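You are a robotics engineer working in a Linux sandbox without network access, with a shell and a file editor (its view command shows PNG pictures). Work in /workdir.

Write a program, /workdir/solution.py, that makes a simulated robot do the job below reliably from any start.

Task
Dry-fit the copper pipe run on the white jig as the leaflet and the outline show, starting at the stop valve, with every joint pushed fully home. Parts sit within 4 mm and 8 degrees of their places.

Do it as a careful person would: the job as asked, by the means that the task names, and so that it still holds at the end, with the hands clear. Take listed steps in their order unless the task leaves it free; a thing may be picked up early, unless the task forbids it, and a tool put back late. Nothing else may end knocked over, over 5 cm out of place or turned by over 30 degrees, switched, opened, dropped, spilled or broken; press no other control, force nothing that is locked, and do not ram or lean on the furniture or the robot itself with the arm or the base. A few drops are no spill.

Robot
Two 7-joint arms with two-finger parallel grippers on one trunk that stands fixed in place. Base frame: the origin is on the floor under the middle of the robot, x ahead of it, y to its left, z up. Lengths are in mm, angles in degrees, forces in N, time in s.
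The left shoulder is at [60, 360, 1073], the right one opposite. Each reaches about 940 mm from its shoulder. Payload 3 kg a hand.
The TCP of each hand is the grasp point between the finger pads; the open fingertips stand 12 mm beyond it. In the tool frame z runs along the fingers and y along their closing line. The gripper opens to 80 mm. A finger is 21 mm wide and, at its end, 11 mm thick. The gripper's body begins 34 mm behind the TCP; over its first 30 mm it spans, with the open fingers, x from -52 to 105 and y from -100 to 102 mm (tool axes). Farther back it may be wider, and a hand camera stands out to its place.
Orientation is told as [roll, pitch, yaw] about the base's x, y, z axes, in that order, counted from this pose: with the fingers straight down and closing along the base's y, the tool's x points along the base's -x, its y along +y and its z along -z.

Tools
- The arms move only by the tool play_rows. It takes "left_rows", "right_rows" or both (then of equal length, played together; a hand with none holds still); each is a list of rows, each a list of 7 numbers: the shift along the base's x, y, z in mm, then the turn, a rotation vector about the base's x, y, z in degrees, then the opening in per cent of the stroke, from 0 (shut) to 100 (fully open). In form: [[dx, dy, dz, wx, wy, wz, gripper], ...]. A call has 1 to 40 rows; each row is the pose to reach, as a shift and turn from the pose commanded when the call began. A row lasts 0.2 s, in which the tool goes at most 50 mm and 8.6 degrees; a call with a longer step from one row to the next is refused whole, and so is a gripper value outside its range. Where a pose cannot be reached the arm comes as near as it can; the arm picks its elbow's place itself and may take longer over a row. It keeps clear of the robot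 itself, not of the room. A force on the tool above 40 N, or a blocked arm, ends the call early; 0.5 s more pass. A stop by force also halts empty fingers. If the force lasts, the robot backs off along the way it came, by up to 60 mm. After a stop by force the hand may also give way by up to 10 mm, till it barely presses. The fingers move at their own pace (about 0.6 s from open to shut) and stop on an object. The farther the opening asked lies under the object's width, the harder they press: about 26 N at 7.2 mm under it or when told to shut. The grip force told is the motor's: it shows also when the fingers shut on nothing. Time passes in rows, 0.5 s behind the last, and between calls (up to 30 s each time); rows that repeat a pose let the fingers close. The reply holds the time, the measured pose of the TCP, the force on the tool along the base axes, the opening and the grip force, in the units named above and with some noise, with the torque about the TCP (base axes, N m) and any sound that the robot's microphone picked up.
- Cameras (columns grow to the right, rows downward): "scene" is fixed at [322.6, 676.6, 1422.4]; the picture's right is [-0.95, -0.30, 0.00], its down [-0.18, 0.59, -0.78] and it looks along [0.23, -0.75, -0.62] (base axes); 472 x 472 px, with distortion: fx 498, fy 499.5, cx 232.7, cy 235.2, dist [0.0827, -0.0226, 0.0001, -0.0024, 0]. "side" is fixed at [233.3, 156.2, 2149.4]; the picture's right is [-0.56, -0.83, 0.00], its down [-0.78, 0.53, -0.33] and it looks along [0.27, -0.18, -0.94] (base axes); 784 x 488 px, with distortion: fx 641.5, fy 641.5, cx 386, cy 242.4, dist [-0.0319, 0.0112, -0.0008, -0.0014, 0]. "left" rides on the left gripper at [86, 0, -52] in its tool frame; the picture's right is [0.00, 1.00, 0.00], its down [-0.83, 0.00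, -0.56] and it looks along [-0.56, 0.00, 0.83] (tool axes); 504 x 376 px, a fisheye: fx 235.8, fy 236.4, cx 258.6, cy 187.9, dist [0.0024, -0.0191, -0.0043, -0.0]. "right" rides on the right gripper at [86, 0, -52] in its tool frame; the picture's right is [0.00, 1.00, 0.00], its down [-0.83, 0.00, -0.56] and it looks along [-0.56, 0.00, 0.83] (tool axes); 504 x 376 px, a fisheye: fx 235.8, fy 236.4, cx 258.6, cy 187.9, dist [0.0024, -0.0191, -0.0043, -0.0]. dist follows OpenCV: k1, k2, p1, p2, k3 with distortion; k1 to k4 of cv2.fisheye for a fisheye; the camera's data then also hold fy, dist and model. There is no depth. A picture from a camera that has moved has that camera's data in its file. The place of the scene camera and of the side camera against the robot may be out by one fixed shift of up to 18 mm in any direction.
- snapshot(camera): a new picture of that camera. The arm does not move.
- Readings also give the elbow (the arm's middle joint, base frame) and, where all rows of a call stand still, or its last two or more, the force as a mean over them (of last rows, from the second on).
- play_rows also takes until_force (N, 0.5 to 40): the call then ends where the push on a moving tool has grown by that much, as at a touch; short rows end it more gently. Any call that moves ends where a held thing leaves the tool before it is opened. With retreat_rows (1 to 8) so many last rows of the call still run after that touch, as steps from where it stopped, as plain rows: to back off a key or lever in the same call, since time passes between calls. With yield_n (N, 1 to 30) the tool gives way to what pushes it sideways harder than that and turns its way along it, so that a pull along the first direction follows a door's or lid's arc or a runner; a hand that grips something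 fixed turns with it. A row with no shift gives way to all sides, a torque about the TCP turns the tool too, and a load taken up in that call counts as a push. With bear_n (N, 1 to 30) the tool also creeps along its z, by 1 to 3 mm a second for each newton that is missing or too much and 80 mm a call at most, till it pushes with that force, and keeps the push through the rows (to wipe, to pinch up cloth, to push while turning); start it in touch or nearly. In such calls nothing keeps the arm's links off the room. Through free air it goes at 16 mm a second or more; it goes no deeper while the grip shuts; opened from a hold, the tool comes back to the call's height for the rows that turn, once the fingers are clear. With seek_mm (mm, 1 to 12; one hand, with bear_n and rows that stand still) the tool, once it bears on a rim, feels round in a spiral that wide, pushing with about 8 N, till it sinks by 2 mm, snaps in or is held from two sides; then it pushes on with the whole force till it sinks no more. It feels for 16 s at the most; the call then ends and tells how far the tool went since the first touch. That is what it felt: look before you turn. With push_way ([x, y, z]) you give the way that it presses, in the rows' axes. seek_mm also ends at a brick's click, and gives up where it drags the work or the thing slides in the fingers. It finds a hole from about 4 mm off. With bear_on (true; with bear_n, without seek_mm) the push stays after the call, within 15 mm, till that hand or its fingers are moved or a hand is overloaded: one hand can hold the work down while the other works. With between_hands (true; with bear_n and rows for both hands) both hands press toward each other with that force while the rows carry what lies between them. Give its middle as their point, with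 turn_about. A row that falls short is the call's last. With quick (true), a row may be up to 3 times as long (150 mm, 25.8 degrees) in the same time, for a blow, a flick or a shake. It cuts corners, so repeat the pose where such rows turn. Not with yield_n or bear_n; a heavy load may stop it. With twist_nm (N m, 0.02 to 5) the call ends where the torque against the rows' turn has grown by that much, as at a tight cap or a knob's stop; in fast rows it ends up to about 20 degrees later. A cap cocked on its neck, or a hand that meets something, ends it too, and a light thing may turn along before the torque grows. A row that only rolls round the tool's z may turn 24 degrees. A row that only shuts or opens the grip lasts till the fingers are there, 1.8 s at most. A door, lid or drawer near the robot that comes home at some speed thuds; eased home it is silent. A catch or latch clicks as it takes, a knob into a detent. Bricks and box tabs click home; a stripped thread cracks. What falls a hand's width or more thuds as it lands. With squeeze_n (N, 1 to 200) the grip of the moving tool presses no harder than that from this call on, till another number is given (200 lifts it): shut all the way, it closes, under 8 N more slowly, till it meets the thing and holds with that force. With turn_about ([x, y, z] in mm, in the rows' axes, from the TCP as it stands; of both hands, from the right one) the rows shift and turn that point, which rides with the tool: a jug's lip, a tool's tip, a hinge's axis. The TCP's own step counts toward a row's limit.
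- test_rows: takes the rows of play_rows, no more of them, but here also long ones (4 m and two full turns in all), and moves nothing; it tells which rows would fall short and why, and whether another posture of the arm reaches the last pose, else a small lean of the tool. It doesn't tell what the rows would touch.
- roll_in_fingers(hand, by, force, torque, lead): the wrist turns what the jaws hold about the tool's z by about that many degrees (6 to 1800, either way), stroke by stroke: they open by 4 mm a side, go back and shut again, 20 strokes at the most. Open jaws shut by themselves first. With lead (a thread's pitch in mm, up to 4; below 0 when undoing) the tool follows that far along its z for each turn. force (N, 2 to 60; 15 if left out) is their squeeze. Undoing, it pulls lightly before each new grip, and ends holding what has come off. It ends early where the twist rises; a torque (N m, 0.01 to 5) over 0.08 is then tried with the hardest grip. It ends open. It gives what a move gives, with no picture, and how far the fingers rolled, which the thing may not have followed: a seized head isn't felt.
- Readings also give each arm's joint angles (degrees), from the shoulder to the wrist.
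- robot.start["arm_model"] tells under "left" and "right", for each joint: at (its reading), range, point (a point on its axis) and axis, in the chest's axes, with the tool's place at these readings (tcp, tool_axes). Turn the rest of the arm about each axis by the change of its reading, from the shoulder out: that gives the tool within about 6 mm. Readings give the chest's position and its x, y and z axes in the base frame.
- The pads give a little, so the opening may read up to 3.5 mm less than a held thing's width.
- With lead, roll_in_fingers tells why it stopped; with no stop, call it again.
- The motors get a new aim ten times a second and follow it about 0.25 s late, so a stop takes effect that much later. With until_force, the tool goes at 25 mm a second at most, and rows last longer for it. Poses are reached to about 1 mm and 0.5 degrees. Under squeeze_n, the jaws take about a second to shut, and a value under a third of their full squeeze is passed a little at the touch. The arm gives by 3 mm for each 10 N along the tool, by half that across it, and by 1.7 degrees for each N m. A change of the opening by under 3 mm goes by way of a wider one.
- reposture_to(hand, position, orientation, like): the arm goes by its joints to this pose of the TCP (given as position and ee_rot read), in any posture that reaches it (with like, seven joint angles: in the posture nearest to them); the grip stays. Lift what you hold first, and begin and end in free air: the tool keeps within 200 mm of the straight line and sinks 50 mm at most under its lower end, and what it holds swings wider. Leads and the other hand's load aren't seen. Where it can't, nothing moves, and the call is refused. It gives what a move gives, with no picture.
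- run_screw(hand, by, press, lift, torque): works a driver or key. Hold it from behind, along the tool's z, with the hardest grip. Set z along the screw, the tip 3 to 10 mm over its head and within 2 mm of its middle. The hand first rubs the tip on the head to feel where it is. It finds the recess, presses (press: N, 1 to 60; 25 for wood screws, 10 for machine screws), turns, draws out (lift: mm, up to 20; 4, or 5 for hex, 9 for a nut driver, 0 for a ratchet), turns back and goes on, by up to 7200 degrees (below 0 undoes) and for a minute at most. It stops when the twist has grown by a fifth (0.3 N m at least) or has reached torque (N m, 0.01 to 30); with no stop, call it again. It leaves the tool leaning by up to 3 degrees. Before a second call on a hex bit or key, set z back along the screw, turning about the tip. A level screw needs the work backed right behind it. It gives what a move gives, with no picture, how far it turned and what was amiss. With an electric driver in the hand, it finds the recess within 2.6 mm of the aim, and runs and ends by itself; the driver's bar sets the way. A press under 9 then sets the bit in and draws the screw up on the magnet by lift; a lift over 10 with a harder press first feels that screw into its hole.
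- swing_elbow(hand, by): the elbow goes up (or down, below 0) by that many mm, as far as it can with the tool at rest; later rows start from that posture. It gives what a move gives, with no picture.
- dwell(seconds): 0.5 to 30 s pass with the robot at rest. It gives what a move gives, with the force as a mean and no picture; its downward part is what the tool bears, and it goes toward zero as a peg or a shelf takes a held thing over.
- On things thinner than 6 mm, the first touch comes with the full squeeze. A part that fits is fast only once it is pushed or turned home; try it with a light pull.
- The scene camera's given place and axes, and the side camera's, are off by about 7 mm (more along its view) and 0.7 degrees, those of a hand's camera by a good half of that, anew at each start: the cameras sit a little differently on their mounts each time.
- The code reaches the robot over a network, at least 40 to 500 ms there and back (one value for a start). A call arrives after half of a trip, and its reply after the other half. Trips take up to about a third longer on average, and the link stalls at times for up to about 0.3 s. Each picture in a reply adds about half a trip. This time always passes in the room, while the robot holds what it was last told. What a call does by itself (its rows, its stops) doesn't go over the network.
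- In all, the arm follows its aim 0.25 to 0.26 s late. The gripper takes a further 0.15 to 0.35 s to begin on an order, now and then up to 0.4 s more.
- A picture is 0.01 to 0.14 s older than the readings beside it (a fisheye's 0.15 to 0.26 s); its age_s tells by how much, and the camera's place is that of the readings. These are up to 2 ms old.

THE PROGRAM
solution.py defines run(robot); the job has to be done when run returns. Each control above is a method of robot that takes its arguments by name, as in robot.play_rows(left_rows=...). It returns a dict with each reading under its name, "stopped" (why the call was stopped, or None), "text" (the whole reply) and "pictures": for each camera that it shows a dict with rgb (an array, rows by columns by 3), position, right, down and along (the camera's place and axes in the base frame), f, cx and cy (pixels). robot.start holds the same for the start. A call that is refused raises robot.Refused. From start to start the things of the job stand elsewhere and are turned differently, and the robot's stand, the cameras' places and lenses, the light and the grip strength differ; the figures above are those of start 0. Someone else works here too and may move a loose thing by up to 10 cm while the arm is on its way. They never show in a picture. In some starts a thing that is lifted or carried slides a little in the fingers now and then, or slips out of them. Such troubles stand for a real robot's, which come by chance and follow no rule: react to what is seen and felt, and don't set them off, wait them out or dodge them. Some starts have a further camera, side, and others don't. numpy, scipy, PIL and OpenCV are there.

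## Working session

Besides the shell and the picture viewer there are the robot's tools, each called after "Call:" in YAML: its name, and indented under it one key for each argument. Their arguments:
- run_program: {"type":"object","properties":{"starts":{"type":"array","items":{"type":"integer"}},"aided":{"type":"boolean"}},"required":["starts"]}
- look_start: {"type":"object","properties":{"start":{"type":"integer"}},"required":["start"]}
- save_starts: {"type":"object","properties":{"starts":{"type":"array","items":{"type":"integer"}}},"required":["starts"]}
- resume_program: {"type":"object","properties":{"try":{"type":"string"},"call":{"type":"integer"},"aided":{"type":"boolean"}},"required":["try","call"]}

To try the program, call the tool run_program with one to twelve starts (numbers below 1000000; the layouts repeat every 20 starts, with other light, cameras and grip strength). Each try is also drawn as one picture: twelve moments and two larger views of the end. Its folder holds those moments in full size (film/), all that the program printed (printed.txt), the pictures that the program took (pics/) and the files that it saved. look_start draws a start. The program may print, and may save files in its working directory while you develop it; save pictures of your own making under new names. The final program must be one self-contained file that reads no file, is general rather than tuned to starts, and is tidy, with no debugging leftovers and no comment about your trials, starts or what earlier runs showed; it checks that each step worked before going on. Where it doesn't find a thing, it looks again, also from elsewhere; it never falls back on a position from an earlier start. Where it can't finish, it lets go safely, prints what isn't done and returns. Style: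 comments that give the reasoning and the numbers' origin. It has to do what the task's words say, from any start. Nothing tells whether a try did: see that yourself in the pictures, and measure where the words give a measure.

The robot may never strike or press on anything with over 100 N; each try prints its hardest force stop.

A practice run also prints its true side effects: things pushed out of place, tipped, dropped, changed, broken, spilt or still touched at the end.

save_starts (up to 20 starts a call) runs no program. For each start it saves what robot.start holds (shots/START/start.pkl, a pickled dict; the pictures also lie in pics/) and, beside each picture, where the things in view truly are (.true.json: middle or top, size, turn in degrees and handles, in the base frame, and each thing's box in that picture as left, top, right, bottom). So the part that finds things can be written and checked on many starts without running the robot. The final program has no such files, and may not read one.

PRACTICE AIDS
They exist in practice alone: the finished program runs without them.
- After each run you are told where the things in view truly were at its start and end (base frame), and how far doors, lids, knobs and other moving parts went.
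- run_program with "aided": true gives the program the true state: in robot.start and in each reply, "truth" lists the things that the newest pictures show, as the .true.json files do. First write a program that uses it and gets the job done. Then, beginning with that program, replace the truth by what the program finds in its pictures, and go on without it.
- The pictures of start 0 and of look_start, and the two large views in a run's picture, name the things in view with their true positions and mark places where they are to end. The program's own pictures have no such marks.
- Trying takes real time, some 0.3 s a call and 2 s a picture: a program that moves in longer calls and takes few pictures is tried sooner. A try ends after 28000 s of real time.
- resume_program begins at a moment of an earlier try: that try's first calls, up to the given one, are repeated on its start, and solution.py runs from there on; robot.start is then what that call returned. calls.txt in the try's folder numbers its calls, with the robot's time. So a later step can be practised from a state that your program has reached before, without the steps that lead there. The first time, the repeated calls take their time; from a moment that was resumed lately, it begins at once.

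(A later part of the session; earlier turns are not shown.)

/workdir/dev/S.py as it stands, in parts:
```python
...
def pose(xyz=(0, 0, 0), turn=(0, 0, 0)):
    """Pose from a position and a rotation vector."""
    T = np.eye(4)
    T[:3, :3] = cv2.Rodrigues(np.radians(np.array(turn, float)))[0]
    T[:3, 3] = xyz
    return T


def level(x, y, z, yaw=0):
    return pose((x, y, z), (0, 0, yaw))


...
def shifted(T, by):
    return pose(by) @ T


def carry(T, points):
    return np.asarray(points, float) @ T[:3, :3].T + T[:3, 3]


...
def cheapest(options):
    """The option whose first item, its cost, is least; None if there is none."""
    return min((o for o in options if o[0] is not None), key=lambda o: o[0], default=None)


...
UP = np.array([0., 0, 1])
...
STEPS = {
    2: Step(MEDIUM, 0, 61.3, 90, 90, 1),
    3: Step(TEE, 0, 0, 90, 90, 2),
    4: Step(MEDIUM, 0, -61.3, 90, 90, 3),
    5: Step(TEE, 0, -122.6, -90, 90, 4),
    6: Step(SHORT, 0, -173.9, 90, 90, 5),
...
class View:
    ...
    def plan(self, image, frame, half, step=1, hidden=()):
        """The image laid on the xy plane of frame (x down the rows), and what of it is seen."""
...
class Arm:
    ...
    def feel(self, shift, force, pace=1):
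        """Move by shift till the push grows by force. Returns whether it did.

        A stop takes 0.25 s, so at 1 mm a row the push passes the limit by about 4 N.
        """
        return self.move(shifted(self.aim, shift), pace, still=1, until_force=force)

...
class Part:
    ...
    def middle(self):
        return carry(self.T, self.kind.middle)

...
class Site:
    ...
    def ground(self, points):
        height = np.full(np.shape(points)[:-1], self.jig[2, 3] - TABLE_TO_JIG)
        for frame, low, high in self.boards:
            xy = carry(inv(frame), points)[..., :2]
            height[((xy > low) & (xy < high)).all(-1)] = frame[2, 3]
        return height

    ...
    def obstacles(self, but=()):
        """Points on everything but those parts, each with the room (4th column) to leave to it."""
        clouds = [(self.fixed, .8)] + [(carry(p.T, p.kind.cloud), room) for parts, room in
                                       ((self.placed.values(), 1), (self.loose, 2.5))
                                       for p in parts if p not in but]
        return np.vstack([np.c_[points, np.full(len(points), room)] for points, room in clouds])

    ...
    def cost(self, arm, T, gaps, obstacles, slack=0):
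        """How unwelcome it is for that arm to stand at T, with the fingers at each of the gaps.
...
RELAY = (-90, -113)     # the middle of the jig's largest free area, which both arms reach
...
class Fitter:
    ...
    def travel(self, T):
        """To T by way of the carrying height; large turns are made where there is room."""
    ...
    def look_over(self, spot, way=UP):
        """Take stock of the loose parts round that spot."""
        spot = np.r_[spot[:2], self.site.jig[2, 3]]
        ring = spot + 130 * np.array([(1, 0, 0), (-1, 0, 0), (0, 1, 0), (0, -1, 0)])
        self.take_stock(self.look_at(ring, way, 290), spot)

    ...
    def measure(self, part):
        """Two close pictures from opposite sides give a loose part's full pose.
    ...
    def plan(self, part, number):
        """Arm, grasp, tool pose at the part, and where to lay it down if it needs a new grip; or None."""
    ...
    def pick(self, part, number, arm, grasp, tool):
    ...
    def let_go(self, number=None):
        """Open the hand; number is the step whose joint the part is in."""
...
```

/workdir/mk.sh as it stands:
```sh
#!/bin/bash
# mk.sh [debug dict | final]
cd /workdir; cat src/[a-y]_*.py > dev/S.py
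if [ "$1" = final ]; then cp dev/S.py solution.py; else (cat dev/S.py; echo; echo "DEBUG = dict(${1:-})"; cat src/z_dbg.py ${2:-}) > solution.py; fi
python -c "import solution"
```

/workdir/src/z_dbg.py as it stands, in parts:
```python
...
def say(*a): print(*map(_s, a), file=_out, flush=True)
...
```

```bash
cd /workdir; cat > dev/x4.py <<'E'

PLANT = {2: (-40, 0, 0), 3: (-20, .5, 0), 4: (-40, 1, 0), 7: (30, .3, 0), 9: (50, 0, 0), 10: (-60, 0, 0), 13: (-100, 1, 90), 15: (60, 0, 0), 16: (-60, 1, 0)}
def _plant(self, number):
    x, frac, yaw = PLANT.pop(number); kind = STEPS[number].kind; site = self.site
    part = min((p for p in site.loose if p.kind is kind), key=lambda p: norm(p.middle() - carry(site.jig, (*RELAY, 0))))
    self.focus = part.middle(); self.measure(part)
    arm, grasp, tool, relay = self.plan(part, number)
    self.pick(part, number, arm, grasp, tool)
    ys = np.arange(-266, -400, -1); g = site.ground(carry(site.jig, np.c_[np.full(len(ys), x), ys, 0 * ys])); edge = ys[(g > site.jig[2, 3]).argmax()]
    r = 11.5 if kind.is_pipe else 15 if kind.is_round else 24
    y = (-264 - r) * (1 - frac) + (edge + r) * frac
    if edge + r > -264 - r: y = (edge - 264) / 2
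    opts = []
    for a in (0, 180):
        T = site.jig @ level(x, y, kind.rest + 4, yaw + a) @ pose(-kind.middle); S = T @ self.grasp
        opts.append((site.cost(arm, shifted(S, 15 * UP), [self.width], site.obstacles()), S))
    S = (cheapest(opts) or opts[0])[1]
    self.travel(shifted(S, 35 * UP)); arm.feel(-28 * UP, 4, pace=3) or arm.feel(-24 * UP, 3, pace=1); self.let_go()
    say('PLANTED', number, kind.name, 'edge', edge, 'y', y, inv(site.jig) @ part.T)
    self.look_over(self.focus)
_ds = Fitter.do_step
def _ds2(self, number, again):
    if number in PLANT and not again: _plant(self, number)
    _ds(self, number, again)
Fitter.do_step = _ds2
E
./mk.sh "" dev/x4.py
```

```text
(no output)
```

Call:
run_program:
  starts: [13,2]
  aided: true

```text
start 13: the program ran to its end; ended at 700 s after 380 calls; force stops 1, the hardest at 40 N; side effects: none; picture: runs/037_start13/film.png
truly, at the start (base frame, mm): medium copper pipe middle [628.0, -456.0, 765.0], turned -92.0 degrees; beaded copper tee middle [520.0, -335.0, 769.0], turned -92.0 degrees; medium copper pipe middle [632.0, -306.0, 765.0], turned -92.0 degrees; beaded copper tee middle [428.0, -351.0, 769.0], turned 24.0 degrees; short copper pipe middle [623.0, -606.0, 765.0], turned -92.0 degrees; beaded copper elbow middle [517.0, -434.0, 769.0], turned -92.0 degrees; long copper pipe middle [625.0, -556.0, 765.0], turned -92.0 degrees; copper stop end middle [513.0, -518.0, 769.0], turned -92.0 degrees; short copper pipe middle [631.0, -356.0, 765.0], turned -92.0 degrees; beaded copper elbow middle [429.0, -434.0, 770.0], turned 91.0 degrees; long copper pipe middle [629.0, -406.0, 765.0], turned -92.0 degrees; copper stop end middle [512.0, -584.0, 769.0],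 turned -92.0 degrees; short copper pipe middle [626.0, -506.0, 765.0], turned -92.0 degrees; brass tap adaptor middle [439.0, -516.0, 768.0], turned -92.0 degrees; thread cap middle [431.0, -582.0, 767.0], turned -92.0 degrees; copper kit board middle [540.0, -453.0, 750.0], turned -92.0 degrees
truly, at the end (base frame, mm): medium copper pipe middle [628.0, -456.0, 765.0], turned -92.0 degrees; beaded copper tee middle [519.0, -335.0, 769.0], turned -88.0 degrees; medium copper pipe middle [518.0, -270.0, 751.0], turned 90.0 degrees; beaded copper tee middle [428.0, -351.0, 769.0], turned 24.0 degrees; short copper pipe middle [623.0, -606.0, 765.0], turned -92.0 degrees; beaded copper elbow middle [517.0, -434.0, 769.0], turned -92.0 degrees; long copper pipe middle [625.0, -556.0, 765.0], turned -92.0 degrees; copper stop end middle [513.0, -518.0, 769.0], turned -92.0 degrees; short copper pipe middle [631.0, -356.0, 765.0], turned -92.0 degrees; beaded copper elbow middle [430.0, -437.0, 770.0], turned 89.0 degrees; long copper pipe middle [629.0, -406.0, 765.0], turned -92.0 degrees; copper stop end middle [511.0, -584.0, 769.0], turned -92.0 degrees; short copper pipe middle [626.0, -506.0, 765.0], turned -92.0 degrees; brass tap adaptor middle [439.0, -516.0, 768.0], turned -92.0 degrees; thread cap middle [431.0, -582.0, 767.0], turned -92.0 degrees
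Step 2: the right arm didn't get there: stopped in row 3 (right hand): the held thing left the tool; the commanded pose is now the measured one.
Step 2: the right arm didn't get there: stopped in row 3 (right hand): the force on the tool passed its limit at 40 N (the readings are from after the stop); the commanded pose is now the measured one.
Step 2: the right arm didn't get there: stopped in row 3 (right hand): the held thing left the tool; the commanded pose is now the measured one.
Step 2: the fingers don't get round the medium pipe.
Step 2: the fingers don't get round the medium pipe.
Step 2: the fingers don't get round the medium pipe.
Step 2: the fingers don't get round the medium pipe.
Step 2: the fingers don't get round the medium pipe.
Step 2: the fingers don't get round the medium pipe.
Step 2: the fingers don't get round the medium pipe.
Stopped: the fingers don't get round the medium pipe.
Not done: step 2 (medium pipe), 3 (tee), 4 (medium pipe), 5 (tee), 6 (short pipe), 7 (elbow), 8 (long pipe), 9 (stop end), 10 (short pipe), 11 (elbow), 12 (long pipe), 13 (stop end), 14 (short pipe), 15 (adaptor), 16 (thread cap)

start 2: the program ran to its end; ended at 4874 s after 2438 calls; force stops 0; side effects: none; picture: runs/037_start2/film.png
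truly, at the start (base frame, mm): medium copper pipe middle [707.0, -393.0, 765.0], turned -92.0 degrees; beaded copper tee middle [600.0, -272.0, 769.0], turned -92.0 degrees; medium copper pipe middle [711.0, -243.0, 765.0], turned -92.0 degrees; beaded copper tee middle [517.0, -269.0, 769.0], turned -92.0 degrees; short copper pipe middle [703.0, -542.0, 765.0], turned -92.0 degrees; beaded copper elbow middle [577.0, -389.0, 769.0], turned 89.0 degrees; long copper pipe middle [705.0, -492.0, 765.0], turned -92.0 degrees; copper stop end middle [593.0, -455.0, 769.0], turned -92.0 degrees; short copper pipe middle [710.0, -293.0, 765.0], turned -92.0 degrees; beaded copper elbow middle [514.0, -369.0, 769.0], turned -92.0 degrees; long copper pipe middle [709.0, -343.0, 765.0], turned -92.0 degrees; copper stop end middle [592.0, -521.0, 769.0], turned -92.0 degrees; short copper pipe middle [706.0, -442.0, 765.0], turned -92.0 degrees; brass tap adaptor middle [519.0, -453.0, 768.0], turned -92.0 degrees; thread cap middle [511.0, -519.0, 767.0], turned -92.0 degrees; pipe run leaflet middle [899.0, -92.0, 873.0], turned -92.0 degrees
truly, at the end (base frame, mm): medium copper pipe middle [612.0, 172.0, 766.0], turned 1.0 degrees; beaded copper tee middle [621.0, -11.0, 767.0], turned -91.0 degrees; medium copper pipe middle [613.0, 50.0, 766.0], turned 179.0 degrees; beaded copper tee middle [604.0, 111.0, 767.0], turned 91.0 degrees; short copper pipe middle [561.0, -115.0, 767.0], turned 90.0 degrees; beaded copper elbow middle [704.0, -3.0, 767.0], turned 91.0 degrees; long copper pipe middle [714.0, 60.0, 766.0], turned -1.0 degrees; copper stop end middle [492.0, 110.0, 766.0], turned -85.0 degrees; short copper pipe middle [611.0, -63.0, 766.0], turned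 0.0 degrees; beaded copper elbow middle [603.0, -105.0, 767.0], turned 92.0 degrees; long copper pipe middle [542.0, 110.0, 766.0], turned 91.0 degrees; copper stop end middle [715.0, 110.0, 766.0], turned 180.0 degrees; short copper pipe middle [663.0, -12.0, 766.0], turned 90.0 degrees; brass tap adaptor middle [521.0, -115.0, 766.0], turned 90.0 degrees; thread cap middle [505.0, -115.0, 765.0], turned -90.0 degrees
Step 4: the right arm didn't get there: stopped in row 3 (right hand): the held thing left the tool; the commanded pose is now the measured one.
Step 4: the fingers met something beside the medium pipe.
The medium pipe has slid by 4 mm in the fingers.
The stop end has slid by 3 mm in the fingers.
Step 9: the stop end didn't find its joint.
Step 10: the right arm didn't get there: stopped in row 3 (right hand): the held thing left the tool; the commanded pose is now the measured one.
Step 13: the stop end isn't where it was.
The stop end has slid by 3 mm in the fingers.
Step 13: the left arm didn't get there: out of reach.
Step 13: the left arm didn't get there: out of reach.
Step 13: the stop end isn't where it was.
The adaptor has slid by 3 mm in the fingers.
The run is fitted and checked.
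```

```bash
cd /workdir; cut -c1-220 runs/037_start13/trace.txt | grep -v take_stock | head -60; grep -n "PLANTED\|lift_out\|PRINT\|plan \|take \[\|measure " runs/037_start2/trace.txt | cut -c1-200
```

```text
cal [556.0 8.0 752.0 0.0 0.0 0.0] [0, 0, 0, 0, 0, 0, 0, 0, 0, 1, 1, 1, 1, 1, 1, 1, 1, 1]
172s survey_jig [8] [561.4 10.9 751.3 0.0 0.0 0.1] [-1.8 3.9 -1.4 -0.2 0.7 -0.1] [1.06, 1.0, 0.9] [-2.4 2.2 2.7 0.0 -0.1 -0.4] [1.03, 1.0, 0.92]
221s survey_table [8] [0.0 -696.0 -12.0] [-0.0, 1.0, 0.0] -inf [202.3 -0.0 -12.0] [-0.94, 0.06, 0.34] -497.72 [-22.0 -466.0 2.0 0.0 0.0 -2.0] [153 168]
   measured 0.85 0.85
248s measure [1] medium pipe [631.3 -305.9 764.3 -0.0 0.0 -1.6] 0.66 # 12 true [0.7 -0.1 0.7] -92.00 90
248s plan [1] 2 right [-39.0 0.0 3.4 0.0 -0.0 0.0] at [592.3 -304.7 767.7 -0.0 0.0 -1.6]
   pick # 13 0.99 [0.5 0.2 -0.0 -0.0 0.0 0.1]
268s take [0] 20.50 [-39.0 0.0 3.4 0.0 -0.0 -0.0]
PLANTED 2 medium pipe edge -298 y -275.50 [-40.1 -275.5 11.0 0.1 0.0 179.8]
   measured 0.94 0.94
314s measure [1] medium pipe [520.6 -264.8 750.4 -0.0 -0.0 -179.5] 0.75 # 25 true [0.4 -0.2 0.6] 90.00 90
314s plan [7] no plan
353s take [0] 18.20 [-16.1 0.5 15.5 -0.5 0.3 -180.0]
354s PRINT Step 2: the right arm didn't get there: stopped in row 3 (right hand): the held thing left the tool; the commanded pose is now the measured one.
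   measured 0.77 0.77
377s measure [1] medium pipe [519.3 -264.4 750.5 0.0 -0.0 0.4] 0.61 # 37 true [0.7 0.4 0.5] 90.00 90
377s plan [7] no plan
410s PRINT Step 2: the right arm didn't get there: stopped in row 3 (right hand): the force on the tool passed its limit at 40 N (the readings are from after the stop); the commanded pose is now the measured one.
   measured 0.78 0.77
434s measure [1] medium pipe [517.9 -263.1 750.2 -0.0 0.0 0.4] 0.67 # 49 true [1.1 -0.9 0.8] 90.00 90
434s plan [7] no plan
466s take [0] 18.70 [-0.6 -0.1 15.6 0.1 -0.1 -0.2]
468s PRINT Step 2: the right arm didn't get there: stopped in row 3 (right hand): the held thing left the tool; the commanded pose is now the measured one.
   measured 0.79 0.80
491s measure [2] medium pipe [517.7 -270.2 750.3 -0.0 0.0 0.1] 0.64 # 61 true [0.3 0.2 0.7] 90.00 90
491s plan [7] no plan
491s PRINT Step 2: the fingers don't get round the medium pipe.
   measured 0.80 0.80
523s measure [2] medium pipe [517.5 -270.1 750.4 0.0 0.0 0.1] 0.64 # 73 true [0.5 0.1 0.6] 90.00 90
523s plan [7] no plan
523s PRINT Step 2: the fingers don't get round the medium pipe.
   measured 0.76 0.76
555s measure [1] medium pipe [517.9 -270.2 750.5 0.0 0.0 0.1] 0.63 # 85 true [0.1 0.2 0.5] 90.00 90
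555s plan [7] no plan
555s PRINT Step 2: the fingers don't get round the medium pipe.
   measured 0.78 0.79
587s measure [2] medium pipe [517.8 -270.1 750.4 0.0 0.0 0.1] 0.64 # 97 true [0.2 0.1 0.6] 90.00 90
587s plan [7] no plan
587s PRINT Step 2: the fingers don't get round the medium pipe.
   measured 0.77 0.79
619s measure [2] medium pipe [517.7 -270.1 750.5 0.0 0.0 0.1] 0.64 # 109 true [0.3 0.1 0.5] 90.00 90
619s plan [7] no plan
619s PRINT Step 2: the fingers don't get round the medium pipe.
   measured 0.80 0.80
650s measure [2] medium pipe [517.9 -270.4 750.4 0.0 0.0 0.1] 0.64 # 121 true [0.1 0.4 0.6] 90.00 90
650s plan [7] no plan
650s PRINT Step 2: the fingers don't get round the medium pipe.
   measured 0.78 0.79
682s measure [2] medium pipe [517.7 -270.1 750.4 0.0 0.0 0.1] 0.64 # 133 true [0.3 0.1 0.6] 90.00 90
682s plan [7] no plan
682s PRINT Step 2: the fingers don't get round the medium pipe.
682s PRINT Stopped: the fingers don't get round the medium pipe.
700s PRINT Not done: step 2 (medium pipe), 3 (tee), 4 (medium pipe), 5 (tee), 6 (short pipe), 7 (elbow), 8 (long pipe), 9 (stop end), 10 (short pipe), 11 (elbow), 12 (long pipe), 13 (stop end), 14 (short pipe), 15 (adapt
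6:272s measure [1] medium pipe [710.6 -242.4 764.8 -0.0 -0.0 -1.6] 0.68 # 12 true [0.4 -0.6 0.2] -92.00 90
7:272s plan [1] 2 right [-39.0 0.0 3.4 0.0 -0.0 0.0] at [671.6 -241.4 768.2 -0.0 -0.0 -1.6]
9:304s take [0] 20.40 [-39.0 0.0 3.4 0.0 -0.0 0.0]
10:PLANTED 2 medium pipe edge -335 y -275.50 [-39.8 -275.2 8.5 0.1 0.1 -0.1]
13:351s measure [1] medium pipe [571.1 -162.7 750.9 -0.0 -0.0 0.0] 0.75 # 25 true [0.9 -0.3 0.1] -90.00 90
14:351s plan [7] no plan
15:399s take [0] 20.50 [1.2 -0.8 13.2 0.0 0.0 -0.0]
16:419s lift_out [0] [521.3 -2.1 762.6 0.1 -0.1 0.0]
19:445s measure [1] medium pipe [706.9 -392.5 764.9 0.0 0.0 -1.7] 0.71 # 37 true [0.1 -0.5 0.1] -92.00 90
20:445s plan [1] 2 right [-39.0 0.0 3.4 0.0 -0.0 0.0] at [667.9 -391.3 768.3 0.0 0.0 -1.7]
22:473s take [0] 20.50 [-39.0 0.0 3.4 0.0 -0.0 0.0]
31:550s measure [1] tee [507.1 -269.0 768.4 0.0 -0.0 -91.4] 0.82 # 52 true [0.6 0.2 0.6] -92.00 0
32:550s plan [0] 3 right [-0.0 29.0 3.4 0.0 -0.0 90.0] at [536.1 -269.7 771.8 -0.0 -0.0 -1.4]
34:573s take [0] 28.50 [0.0 29.0 3.4 0.0 -0.0 90.0]
35:PLANTED 3 tee edge -335 y -299.50 [-19.2 -308.2 2.7 -0.1 0.2 -0.2]
38:624s measure [1] tee [592.0 -197.1 754.4 -0.0 -0.0 -0.1] 0.70 # 59 true [-0.0 -0.2 0.6] 0.00 0
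39:624s plan [0] 3 right [-0.0 29.0 3.4 0.0 -0.0 90.0] at [592.1 -168.1 757.8 -0.0 0.0 89.9]
41:647s take [0] 28.80 [0.0 29.0 3.4 0.0 -0.0 90.0]
55:748s measure [1] medium pipe [521.4 -8.5 762.7 -0.0 0.0 0.0] 0.66 # 88 true [0.6 -0.5 0.3] -90.00 90
56:748s plan [1] 4 left [-39.0 -0.0 3.4 0.0 -0.0 180.0] at [482.4 -8.5 766.1 0.0 -0.0 -180.0]
58:801s take [0] 20.40 [-39.0 0.0 3.4 0.0 -0.0 180.0]
59:PLANTED 4 medium pipe edge -335 y -323.50 [-40.2 -324.1 11.5 0.0 0.0 -0.1]
62:849s measure [1] medium pipe [572.0 -207.1 751.2 -0.0 0.0 -0.9] 0.64 # 101 true [-1.0 0.1 -0.2] -90.00 90
63:849s plan [8] no plan
64:921s take [0] 17.70 [-14.3 0.4 14.6 -0.1 0.1 -0.0]
65:922s PRINT Step 4: the right arm didn't get there: stopped in row 3 (right hand): the held thing left the tool; the commanded pose is now the measured one.
69:954s measure [1] medium pipe [570.7 -204.5 750.9 0.0 0.0 -0.9] 0.74 # 116 true [0.3 0.5 0.1] -91.00 90
70:954s plan [8] 4 left [-39.0 -0.0 8.0 0.0 -0.0 180.0] at [531.7 -201.7 758.6 16.0 -0.0 179.1]
72:1009s PRINT Step 4: the fingers met something beside the medium pipe.
76:1045s measure [1] medium pipe [572.0 -205.4 750.9 -0.0 0.0 -1.0] 0.60 # 132 true [-1.0 1.4 0.1] -91.00 90
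77:1045s plan [8] 4 left [39.0 0.0 8.0 0.0 -0.0 0.0] at [611.1 -203.9 758.6 -16.0 0.0 -1.0]
79:1090s take [0] 20.30 [39.0 0.0 8.0 0.0 -0.0 0.0]
82:1104s PRINT The medium pipe has slid by 4 mm in the fingers.
89:1162s measure [1] tee [591.6 -273.1 768.4 -0.0 -0.0 -91.9] 0.87 # 149 true [-0.8 0.5 0.6] -92.00 0
90:1162s plan [0] 5 right [-0.0 29.0 3.4 0.0 -0.0 90.0] at [620.6 -274.1 771.8 -0.0 0.0 -1.9]
92:1214s take [0] 28.90 [0.0 29.0 3.4 0.0 -0.0 90.0]
101:1286s measure [1] short pipe [709.3 -292.7 764.9 0.0 0.0 -1.7] 0.61 # 171 true [0.7 -0.3 0.1] -92.00 90
102:1286s plan [3] 6 right [-30.4 0.0 7.9 0.0 -10.0 0.0] at [679.0 -291.8 772.8 0.0 -10.0 -1.7]
104:1320s take [0] 20.30 [-30.4 0.0 7.9 -0.0 -10.0 0.0]
113:1395s measure [1] elbow [504.6 -359.0 768.3 -0.0 0.0 -91.0] 0.53 # 189 true [0.3 -0.6 0.7] -92.00 0
114:1395s plan [0] 7 right [-0.0 29.0 3.4 0.0 -0.0 90.0] at [533.6 -359.5 771.7 0.0 0.0 -1.0]
116:1419s take [0] 28.30 [-0.0 29.0 3.4 0.0 -0.0 90.0]
117:PLANTED 7 elbow edge -337 y -295.50 [21.3 -305.5 2.4 0.0 0.1 0.2]
120:1469s measure [1] elbow [631.5 -196.0 753.1 4.7 -3.0 -3.1] 0.49 # 197 true [-1.1 0.3 -0.3] -1.00 11
121:1469s plan [0] 7 right [-0.0 29.0 3.4 0.0 -0.0 90.0] at [632.7 -167.4 758.9 -3.1 -4.7 87.2]
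123:1490s take [0] 28.30 [0.0 29.0 3.4 0.0 -0.0 90.0]
134:1568s measure [1] long pipe [708.1 -342.5 764.8 -0.0 -0.0 -1.5] 0.78 # 222 true [0.9 -0.5 0.2] -92.00 90
135:1568s plan [2] 8 right [49.0 0.0 3.4 0.0 -0.0 0.0] at [757.1 -343.8 768.2 -0.0 -0.0 -1.5]
137:1602s take [0] 21.00 [49.0 -0.0 3.4 -0.0 -0.0 0.0]
145:1677s measure [1] stop end [591.9 -455.5 768.8 0.0 3.0 179.0] 0.62 # 246 true [1.1 0.5 0.2] -92.00 93
146:1677s plan [3] 9 right [-2.0 -0.0 6.5 0.0 -0.0 180.0] at [593.6 -455.5 775.4 -0.0 -3.0 -1.0]
148:1708s take [0] 27.90 [-2.0 -0.0 6.5 0.0 -0.0 180.0]
149:PLANTED 9 stop end edge -338 y -279 [49.7 -279.5 5.4 -0.2 0.0 -180.0]
152:1760s measure [2] stop end [662.3 -167.8 756.9 -0.4 -24.3 179.7] 0.41 # 266 true [1.7 -1.2 -2.9] -91.00 82
153:1760s plan [3] 9 right [-0.6 -0.0 7.9 0.0 -10.0 180.0] at [666.0 -169.5 763.7 11.2 14.5 -2.4]
155:1792s take [0] 28.70 [-0.6 -0.0 7.9 0.0 -10.0 180.0]
158:1811s PRINT The stop end has slid by 3 mm in the fingers.
177:1900s PRINT Step 9: the stop end didn't find its joint.
181:1955s measure [2] stop end [522.6 35.5 763.9 -173.9 -90.0 -179.3] 0.93 # 322 true [0.4 -0.5 0.1] 12.00 0
182:2012s take [0] 28.40 [5.7 -1.6 2.0 -45.8 -30.3 -152.6]
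186:2062s measure [2] stop end [521.9 -3.0 765.5 0.1 -8.0 -150.4] 0.38 # 336 true [1.1 -0.0 0.5] 131.00 82
187:2062s plan [2] 9 left [-2.0 0.0 3.4 0.0 -0.0 0.0] at [524.1 -1.8 768.5 0.1 -8.0 -150.4]
189:2100s take [0] 28.20 [-2.0 0.0 3.4 -0.0 -0.0 -0.0]
198:2196s measure [2] short pipe [705.3 -442.5 765.0 0.0 -0.0 178.3] 0.56 # 358 true [0.7 -0.5 0.0] -92.00 90
199:2196s plan [1] 10 right [-29.0 -0.0 3.4 0.0 -0.0 180.0] at [734.3 -443.4 768.3 -0.0 0.0 -1.7]
201:2227s take [0] 20.60 [-29.0 0.0 3.4 0.0 -0.0 180.0]
202:PLANTED 10 short pipe edge -334 y -275.50 [-60.1 -274.8 8.7 0.1 0.0 -179.9]
206:2283s measure [1] short pipe [550.4 -163.0 751.0 0.0 0.0 180.0] 0.59 # 375 true [0.6 -1.0 0.0] -90.00 90
207:2283s plan [11] 10 right [-0.0 0.6 3.3 0.0 -10.0 -90.0] at [550.4 -162.6 754.4 -0.0 6.0 90.0] relay [521.8 -2.1 766.3 0.0 1.5 -0.0]
209:2324s take [0] 74.90 [-0.0 0.6 3.3 0.0 -10.0 -90.0]
211:2358s measure [1] short pipe [519.5 -2.1 762.8 -0.0 0.0 90.2] 0.58 # 388 true [0.5 0.1 0.2] -180.00 90
212:2358s plan [1] 10 right [29.0 0.0 3.4 0.0 -0.0 0.0] at [519.4 26.9 766.2 -0.0 0.0 90.2]
214:2386s PRINT Step 10: the right arm didn't get there: stopped in row 3 (right hand): the held thing left the tool; the commanded pose is now the measured one.
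218:2414s measure [2] short pipe [519.4 -2.3 762.7 0.0 0.0 90.5] 0.59 # 405 true [0.6 -0.7 0.3] -179.00 90
219:2414s plan [1] 10 right [29.0 0.0 3.4 0.0 -0.0 0.0] at [519.2 26.7 766.1 0.0 0.0 90.5]
221:2444s take [0] 20.40 [29.0 -0.0 3.4 -0.0 -0.0 -0.0]
230:2515s measure [1] elbow [585.5 -397.0 763.5 15.3 -19.2 88.8] 0.52 # 422 true [0.2 -0.1 0.2] 89.00 26
231:2515s plan [2] 11 right [29.0 0.7 5.0 -8.0 0.0 0.0] at [586.7 -371.3 777.7 7.3 -19.2 88.8]
233:2547s take [0] 28.90 [29.0 0.7 5.0 -8.0 0.0 0.0]
246:2707s measure [1] long pipe [704.3 -492.5 764.7 0.0 -0.0 -1.5] 0.83 # 448 true [0.7 0.5 0.3] -92.00 90
247:2707s plan [19] 12 right [-49.0 -0.0 8.0 0.0 -0.0 180.0] at [655.4 -489.6 772.6 11.5 0.0 178.5] relay [472.7 -2.1 770.9 0.0 -0.0 180.0]
249:2757s take [0] 20.70 [-49.0 0.0 8.0 0.0 -0.0 180.0]
251:2793s measure [2] long pipe [522.1 1.3 762.7 -0.0 -0.0 -0.1] 0.86 # 461 true [0.9 -0.3 0.3] -90.00 90
252:2793s plan [6] 12 left [49.0 -0.0 3.4 0.0 -0.0 180.0] at [571.1 1.3 766.1 0.0 0.0 179.9]
254:2858s take [0] 20.40 [49.0 0.0 3.4 0.0 -0.0 180.0]
264:2946s measure [2] stop end [590.3 -521.6 768.8 -0.0 3.0 179.3] 0.52 # 485 true [0.7 0.6 0.2] -92.00 92
265:2946s plan [2] 13 right [-0.0 -0.0 5.0 0.0 -0.0 90.0] at [590.0 -520.2 773.6 3.1 -16.0 -91.5] relay [521.7 -1.4 770.3 -8.0 -0.0 -0.0]
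267:2978s take [0] 24.20 [0.0 0.0 5.0 0.0 -0.0 90.0]
268:PLANTED 13 stop end edge -333 y -318 [-100.6 -317.7 16.6 -0.0 -0.1 -89.8]
272:3037s measure [3] stop end [513.5 -195.5 762.7 -4.0 -41.3 -117.1] 0.76 # 524 true [-1.5 -0.5 -10.7] -19.00 0
273:3037s plan [2] 13 left [-0.8 0.0 3.2 0.0 20.0 0.0] at [514.3 -192.9 764.5 6.0 -21.4 -114.4]
275:3074s PRINT Step 13: the stop end isn't where it was.
280:3125s measure [3] stop end [513.0 -195.4 761.3 28.3 49.9 -103.0] 0.48 # 567 true [-1.0 -0.6 -9.3] -19.00 0
281:3125s plan [2] 13 left [-3.2 0.0 3.2 0.0 -20.0 0.0] at [512.1 -195.4 765.7 12.4 30.5 -109.6]
283:3154s take [0] 29.00 [-3.2 0.0 3.2 -0.0 -20.0 0.0]
286:3165s PRINT The stop end has slid by 3 mm in the fingers.
288:3174s PRINT Step 13: the left arm didn't get there: out of reach.
289:3175s PRINT Step 13: the left arm didn't get there: out of reach.
293:3225s measure [2] stop end [520.7 -16.2 765.4 -0.1 -8.0 85.5] 0.36 # 592 true [-0.7 0.2 1.6] -8.00 50
294:3225s plan [2] 13 left [-3.7 0.0 4.7 0.0 20.0 180.0] at [520.4 -20.5 769.6 0.1 28.0 -94.5]
296:3238s PRINT Step 13: the stop end isn't where it was.
300:3268s measure [2] stop end [520.9 -15.8 765.6 1.8 -43.2 81.4] 0.41 # 610 true [-0.9 -0.2 1.4] -8.00 50
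301:3268s plan [2] 13 right [0.3 0.0 4.4 0.0 28.0 0.0] at [520.6 -18.6 769.0 1.3 -15.2 82.2] relay [521.4 -2.1 769.8 0.0 20.0 0.0]
303:3319s take [0] 28.30 [0.3 -0.0 4.4 -0.0 28.0 0.0]
305:3354s measure [2] stop end [521.4 -3.2 765.4 0.0 -8.0 0.3] 0.50 # 625 true [0.6 0.2 0.6] -90.00 83
306:3354s plan [1] 13 left [-2.0 0.0 3.4 0.0 -0.0 0.0] at [519.0 -3.2 768.5 0.0 -8.0 0.3]
308:3404s take [0] 28.20 [-2.0 0.0 3.4 0.0 -0.0 0.0]
328:3709s measure [1] short pipe [702.9 -542.5 765.0 0.0 -0.0 178.3] 0.58 # 660 true [0.1 0.5 0.0] -92.00 90
329:3709s plan [9] 14 right [-0.0 -1.1 6.4 0.0 -10.0 90.0] at [703.0 -539.7 770.8 -0.0 -26.0 -91.7] relay [521.7 -1.9 769.4 0.0 1.5 90.0]
331:3752s take [0] 75.10 [0.0 -1.1 6.4 0.0 -10.0 90.0]
333:3792s measure [2] short pipe [521.8 -2.6 762.6 0.0 0.0 -0.2] 0.60 # 673 true [0.2 -0.4 0.4] 90.00 90
334:3792s plan [1] 14 right [-29.0 -0.0 3.4 0.0 -0.0 180.0] at [492.8 -2.5 766.0 -0.0 -0.0 179.8]
336:3824s take [0] 20.50 [-29.0 -0.0 3.4 0.0 -0.0 180.0]
345:3888s measure [1] adaptor [518.9 -453.8 767.7 0.0 -3.0 178.9] 0.29 # 696 true [1.1 -0.2 0.3] -92.00 85
346:3888s plan [1] 15 right [-19.5 -0.0 8.0 0.0 -0.0 180.0] at [538.8 -454.2 774.7 -0.0 3.0 -1.1]
348:3917s take [0] 19.30 [-19.5 0.0 8.0 0.0 -0.0 180.0]
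349:PLANTED 15 adaptor edge -338 y -279 [60.8 -279.6 3.9 0.0 0.1 -179.9]
352:3975s measure [2] adaptor [670.9 -167.4 753.7 0.0 -3.0 -179.7] 0.33 # 710 true [1.1 -0.6 0.3] -90.00 87
353:3975s plan [2] 15 right [-0.0 0.0 3.4 0.0 -0.0 -90.0] at [671.1 -167.4 757.1 3.0 0.0 90.3] relay [521.9 -2.1 769.1 3.0 -0.0 90.0]
355:4004s take [0] 42.80 [0.0 0.0 3.4 0.0 -0.0 -90.0]
357:4037s measure [2] adaptor [520.9 -3.8 765.7 0.0 -3.0 179.2] 0.26 # 724 true [1.1 -0.2 0.3] -91.00 87
358:4037s plan [0] 15 right [-19.5 -0.0 3.4 0.0 -0.0 180.0] at [540.5 -4.0 768.1 -0.0 3.0 -0.8]
360:4063s take [0] 19.40 [-19.5 0.0 3.4 0.0 -0.0 180.0]
363:4079s PRINT The adaptor has slid by 3 mm in the fingers.
370:4144s measure [1] thread cap [510.3 -519.2 767.0 -0.0 -0.0 -0.9] 0.76 # 748 true [0.7 0.2 -0.0] -92.00 90
371:4144s plan [3] 16 right [-0.0 1.7 4.7 0.0 -20.0 -90.0] at [510.3 -518.1 771.9 0.0 -13.0 -90.9] relay [521.7 -2.4 769.9 0.0 -4.0 90.0]
373:4182s take [0] 17.60 [-0.0 1.7 4.7 0.0 -20.0 -90.0]
374:PLANTED 16 thread cap edge -334 y -319 [-59.2 -317.9 8.4 -0.1 -0.2 179.9]
377:4247s measure [1] thread cap [549.3 -205.0 753.0 0.0 -0.0 177.8] 0.73 # 762 true [0.7 -0.0 -0.0] 93.00 89
378:4247s plan [4] 16 left [-0.0 -0.0 3.4 0.0 -0.0 90.0] at [549.3 -205.0 756.4 -0.0 -0.0 -92.2] relay [521.7 -2.1 768.3 0.0 -0.0 -90.0]
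380:4305s take [0] 17.90 [0.0 0.0 3.4 0.0 -0.0 90.0]
382:4338s measure [2] thread cap [522.0 -1.5 765.0 -0.0 0.0 -179.8] 0.74 # 776 true [-1.0 -0.5 -0.0] 90.00 89
383:4338s plan [1] 16 left [-3.9 0.0 7.9 0.0 10.0 180.0] at [525.9 -1.5 772.9 0.0 10.0 0.2]
385:4370s take [0] 25.10 [-3.9 0.0 7.9 0.0 10.0 180.0]
417:4874s PRINT The run is fitted and checked.
```

View /workdir/runs/037_start13/film.png

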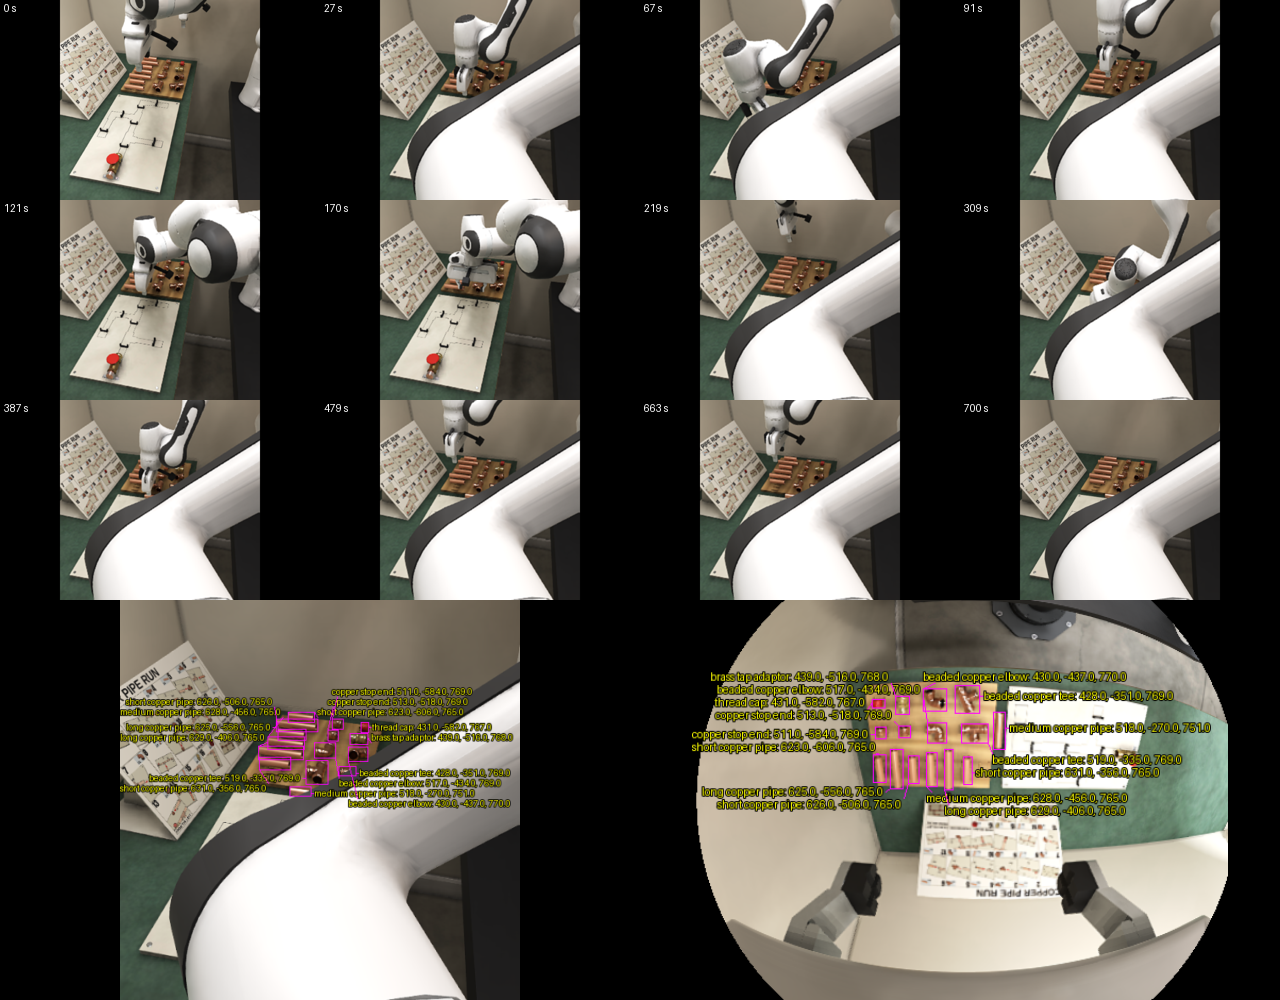

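```bash
cd /workdir; sed -n '149,178p;212,217p;268,325p' runs/037_start2/trace.txt | cut -c1-210 | grep -v take_stock; grep -n "^ *[0-9]* .*23[78][0-9]\.[0-9]" runs/037_start2/calls.txt | cut -c1-260 | head; tail -n 32 runs/037_start2/trace.txt | cut -c1-200
```

```text
PLANTED 9 stop end edge -338 y -279 [49.7 -279.5 5.4 -0.2 0.0 -180.0]
   measured 0.79 0.79
1760s measure [2] stop end [662.3 -167.8 756.9 -0.4 -24.3 179.7] 0.41 # 266 true [1.7 -1.2 -2.9] -91.00 82
1760s plan [3] 9 right [-0.6 -0.0 7.9 0.0 -10.0 180.0] at [666.0 -169.5 763.7 11.2 14.5 -2.4]
   pick # 267 0.86 [-0.3 0.2 -0.0 0.0 0.0 5.3]
1792s take [0] 28.70 [-0.6 -0.0 7.9 0.0 -10.0 180.0]
   hold 0.86 2.63 [0.6 0.2 -1.3 -0.0 7.4 0.5] # 268 true [-2.2 0.2 2.5] 107
   fair 0.75
1811s PRINT The stop end has slid by 3 mm in the fingers.
   tight [0.7 0.3 -1.4 -0.0 7.5 0.4]
   touched 6.10
   seen 8 0.94 gap -1.15 [1.8 0.4 0.0 -0.0 -0.0 0.5] # 275 true [2.5 0.1 -0.4] 0.00
   hold 0.53 1.32 [-0.5 -0.0 1.0 0.0 -2.7 -0.2] # 278 true [-3.9 -0.4 4.7] 114
   fair 0.51
   tight [0.4 -0.1 0.2 0.0 -0.0 -0.0]
   touched 5.81
   seen 8 0.94 gap -1.29 [1.7 0.7 0.0 -0.0 -0.0 0.4] # 284 true [2.5 0.1 -0.4] 0.00
   hold 0.61 1.11 [-0.4 0.1 0.8 0.0 -2.3 -0.3] # 287 true [-4.3 -0.5 4.2] 114
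   fair 0.52
   tight [0.3 0.0 0.2 0.0 -0.0 -0.0]
   touched 5.65
   seen 8 0.94 gap -1.19 [2.1 0.6 0.0 0.0 -0.1 0.4] # 293 true [2.5 0.1 -0.4] 0.00
   hold 0.59 1.28 [-2.1 -0.1 1.3 -0.0 -3.5 0.6] # 296 true [-4.8 -0.6 4.2] 114
   fair 0.58
   tight [-0.4 -0.1 -0.0 0.0 -0.0 -0.0]
   touched 6.01
   seen 8 0.95 gap -1.20 [2.0 0.5 0.0 -0.0 -0.0 0.4] # 302 true [2.5 0.1 -0.4] 0.00
1900s PRINT Step 9: the stop end didn't find its joint.
2358s plan [1] 10 right [29.0 0.0 3.4 0.0 -0.0 0.0] at [519.4 26.9 766.2 -0.0 0.0 90.2]
   pick # 389 0.95 [0.5 0.4 -0.0 0.0 0.0 -0.2]
2386s PRINT Step 10: the right arm didn't get there: stopped in row 3 (right hand): the held thing left the tool; the commanded pose is now the measured one.
   seen 5 0.84 gap -0.87 [1.0 1.2 -0.1 0.0 -0.1 0.4] # 391 true [1.1 0.8 0.6] 0.00
   measured 0.92 0.92
PLANTED 13 stop end edge -333 y -318 [-100.6 -317.7 16.6 -0.0 -0.1 -89.8]
   measured 0.62 0.62
   measured 0.65 0.65
3037s measure [3] stop end [513.5 -195.5 762.7 -4.0 -41.3 -117.1] 0.76 # 524 true [-1.5 -0.5 -10.7] -19.00 0
3037s plan [2] 13 left [-0.8 0.0 3.2 0.0 20.0 0.0] at [514.3 -192.9 764.5 6.0 -21.4 -114.4]
   pick # 525 0.29 [3.9 0.4 0.0 -0.0 0.0 -2.5]
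3074s PRINT Step 13: the stop end isn't where it was.
   seen 12 0.93 gap -1.17 [0.3 -2.8 0.0 -0.1 0.0 -0.0] # 527 true [-0.3 -1.5 -0.4] 0.00
   measured 0.71 0.71
   measured 0.67 0.67
3125s measure [3] stop end [513.0 -195.4 761.3 28.3 49.9 -103.0] 0.48 # 567 true [-1.0 -0.6 -9.3] -19.00 0
3125s plan [2] 13 left [-3.2 0.0 3.2 0.0 -20.0 0.0] at [512.1 -195.4 765.7 12.4 30.5 -109.6]
   pick # 568 0.64 [-2.5 0.1 -0.0 0.0 0.0 -3.2]
3154s take [0] 29.00 [-3.2 0.0 3.2 -0.0 -20.0 0.0]
   hold 0.71 2.95 [-0.4 0.1 0.4 0.1 8.9 1.0] # 569 true [-5.9 -1.4 6.9] 52
   fair 0.47
3165s PRINT The stop end has slid by 3 mm in the fingers.
   tight [1.7 0.0 -0.3 0.1 8.5 0.9]
3174s PRINT Step 13: the left arm didn't get there: out of reach.
3175s PRINT Step 13: the left arm didn't get there: out of reach.
   seen 12 0.84 gap -0.17 [2.3 -1.5 -0.0 0.0 -0.0 1.3] # 576 true [1.7 -0.5 -0.4] 1.00
   measured 0.87 0.69
3225s measure [2] stop end [520.7 -16.2 765.4 -0.1 -8.0 85.5] 0.36 # 592 true [-0.7 0.2 1.6] -8.00 50
3225s plan [2] 13 left [-3.7 0.0 4.7 0.0 20.0 180.0] at [520.4 -20.5 769.6 0.1 28.0 -94.5]
   pick # 593 0.39 [0.7 -0.6 -0.0 -0.0 -0.0 1.4]
3238s PRINT Step 13: the stop end isn't where it was.
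   seen 12 0.88 gap 0.19 [2.1 -1.3 -0.0 0.0 -0.0 1.3] # 595 true [1.7 -0.5 -0.4] 1.00
   measured 0.82 0.82
3268s measure [2] stop end [520.9 -15.8 765.6 1.8 -43.2 81.4] 0.41 # 610 true [-0.9 -0.2 1.4] -8.00 50
3268s plan [2] 13 right [0.3 0.0 4.4 0.0 28.0 0.0] at [520.6 -18.6 769.0 1.3 -15.2 82.2] relay [521.4 -2.1 769.8 0.0 20.0 0.0]
   pick # 611 0.80 [0.9 1.1 -0.0 0.0 0.0 1.5]
3319s take [0] 28.30 [0.3 -0.0 4.4 -0.0 28.0 0.0]
   measured 0.92 0.92
3354s measure [2] stop end [521.4 -3.2 765.4 0.0 -8.0 0.3] 0.50 # 625 true [0.6 0.2 0.6] -90.00 83
3354s plan [1] 13 left [-2.0 0.0 3.4 0.0 -0.0 0.0] at [519.0 -3.2 768.5 0.0 -8.0 0.3]
   pick # 626 0.93 [0.4 0.1 -0.0 -0.0 0.0 -0.7]
3404s take [0] 28.20 [-2.0 0.0 3.4 0.0 -0.0 0.0]
   hold 0.96 1.23 [-2.4 0.1 0.4 0.0 -0.7 -0.1] # 627 true [-0.4 -0.2 -0.1] 91
   fair 0.95
   tight [-1.0 0.1 -0.4 0.0 -0.0 -0.0]
   blocked [4.5 0.0 0.5] [0.0 -0.2]
   seen 12 0.88 gap -0.58 [2.4 -1.8 -0.0 0.0 -0.0 1.2] # 633 true [1.7 -1.5 -0.4] 1.00
   hold 0.96 0.50 [-1.4 0.2 0.7 0.0 -0.6 -0.0] # 636 true [0.7 -0.3 -0.2] 91
   fair 0.91
   tight [-0.3 0.2 -0.1 0.0 -0.0 -0.0]
   in [21.3 0.4 0.7]
3486s insert [2] 13
   seen 13 0.86 gap 0.37 [1.6 -1.3 -0.0 -0.1 -0.0 2.0] # 642 true [0.6 -1.3 -0.4] 0.00
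   pressed 11 90 -0.30 -0.38 left [703.6 -34.8 771.4 8.0 0.0 -90.0]
       now 3:(1.2,0.0) 5:(-0.2,0.6) 7:(0.2,-1.1) 9:(0.1,-1.0) 11:(-0.4,-0.7) 13:(0.4,0.5)
   pressed 7 90 2.44 -4.40 left [601.6 -137.3 771.4 0.0 -0.0 -90.0]
       now 3:(0.2,0.0) 5:(0.8,0.6) 7:(0.2,0.9) 9:(0.1,-1.0) 11:(0.6,-0.7) 13:(0.4,0.5)
   pressed 7 180 -0.16 0.01 left [634.6 -104.4 771.4 0.0 0.0 180.0]
       now 3:(0.2,0.0) 5:(0.8,0.6) 7:(-0.8,0.9) 9:(0.1,-1.0) 11:(0.6,-0.7) 13:(0.4,0.5)
1184:1184 2371.4 s dwell
1185:1185 2371.8 s snapshot
1186:1186 2373.7 s play_rows
1187:1187 2375.2 s play_rows
1188:1188 2378.3 s play_rows
1189:1189 2379.8 s play_rows
1190:1190 2381.3 s play_rows
1191:1191 2382.8 s play_rows
1192:1192 2386.1 s play_rows
1193:1193 2387.6 s play_rows
   hold 0.95 1.10 [2.0 0.7 -1.1 -0.0 -1.1 1.1] # 778 true [0.3 -0.2 0.4] 89
   fair 0.93
   tight [0.3 0.7 -0.1 0.0 0.0 0.0]
     stop [15.1 -0.9 -0.1] [-0.6 0.3 -0.1]
   in [15.3 -1.1 0.0]
4417s insert [1] 16
   seen 16 1.00 gap -1.28 [4.7 -1.8 0.0 0.0 -0.0 0.9] # 784 true [3.0 -0.7 -1.4] 0.00
   pressed 7 90 1.24 -5.52 left [601.6 -137.3 771.4 0.0 -0.0 -90.0]
       now 3:(0.2,0.0) 5:(0.8,0.6) 7:(1.2,0.9) 9:(0.1,-1.0) 11:(0.6,-0.7) 13:(0.4,0.5) 15:(0.1,0.2) 16:(1.6,-0.8)
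   pressed 13 -90 2.80 -5.24 left [714.4 133.3 771.4 0.0 -0.0 -90.0]
       now 3:(0.2,0.0) 5:(0.8,0.6) 7:(1.2,0.9) 9:(0.1,-1.0) 11:(0.6,-2.7) 13:(0.4,-2.5) 15:(0.1,0.2) 16:(0.6,-0.8)
   pressed 11 90 -0.20 -0.36 left [703.6 -34.8 771.4 8.0 0.0 -90.0]
       now 3:(0.2,0.0) 5:(0.8,0.6) 7:(1.2,0.9) 9:(0.1,-1.0) 11:(0.6,0.3) 13:(0.4,0.5) 15:(0.1,0.2) 16:(0.6,-0.8)
   pressed 9 0 2.75 -5.74 left [466.7 110.2 771.4 8.0 -0.0 -0.0]
       now 3:(1.2,0.0) 5:(0.8,0.6) 7:(1.2,-0.1) 9:(2.1,-1.0) 11:(0.6,0.3) 13:(0.4,0.5) 15:(0.1,0.2) 16:(0.6,-0.8)
   pressed 16 0 3.07 -5.53 left [484.5 -114.3 771.4 -0.0 0.0 -0.0]
       now 3:(1.2,0.0) 5:(-0.2,0.6) 7:(2.2,-0.1) 9:(2.1,-1.0) 11:(1.6,0.3) 13:(0.4,0.5) 15:(2.1,0.2) 16:(2.6,0.2)
   pressed 7 180 -0.37 -0.21 left [634.6 -104.4 771.4 -0.0 0.0 -0.0]
       now 3:(1.2,0.0) 5:(-0.2,0.6) 7:(0.2,-0.1) 9:(2.1,-1.0) 11:(1.6,0.3) 13:(0.4,0.5) 15:(0.1,-0.8) 16:(0.6,-0.8)
   pressed 11 180 -0.42 -1.17 left [736.8 -1.8 771.3 -0.0 -10.0 -0.0]
       now 3:(1.2,0.0) 5:(-0.2,0.6) 7:(0.2,-0.1) 9:(2.1,-1.0) 11:(-1.4,-0.7) 13:(0.4,-0.5) 15:(0.1,-0.8) 16:(0.6,-0.8)
   seen 3 0.72 gap 0.13 [1.0 -0.1 -0.0 0.1 0.0 0.3] # 787 true [1.5 0.1 0.6] 1.00
   seen 5 0.71 gap -0.51 [0.2 0.7 -0.1 0.1 0.1 -0.6] # 791 true [0.1 0.8 0.6] 89.00
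   seen 7 0.86 gap 4.22 [-2.8 -4.0 -0.0 0.0 0.0 -4.4] # 795 true [0.6 0.1 0.6] 2.00
   seen 7 0.80 gap -0.25 [1.0 0.5 -0.0 0.0 0.1 2.2] # 799 true [0.6 0.1 0.6] 2.00
   seen 9 0.79 gap -1.07 [2.3 -1.9 -0.0 -0.0 -0.0 0.3] # 803 true [2.3 -0.9 -0.4] 5.00
   seen 11 0.84 gap -0.91 [-0.7 -0.6 -0.0 -0.0 0.0 0.9] # 807 true [-1.0 -0.5 0.6] 1.00
   seen 13 0.73 gap -0.93 [0.9 -1.0 -0.0 -0.0 0.0 -0.4] # 811 true [0.6 -0.3 -0.4] 0.00
   seen 15 0.74 gap 0.20 [0.3 -0.7 -0.0 0.0 -0.0 -0.8] # 815 true [0.5 -0.7 -0.4] 0.00
   seen 16 1.00 gap -1.33 [1.3 -1.9 0.0 -0.0 -0.1 1.2] # 819 true [1.0 -0.7 -1.4] 0.00
4860s finish [10]
4874s PRINT The run is fitted and checked.
```

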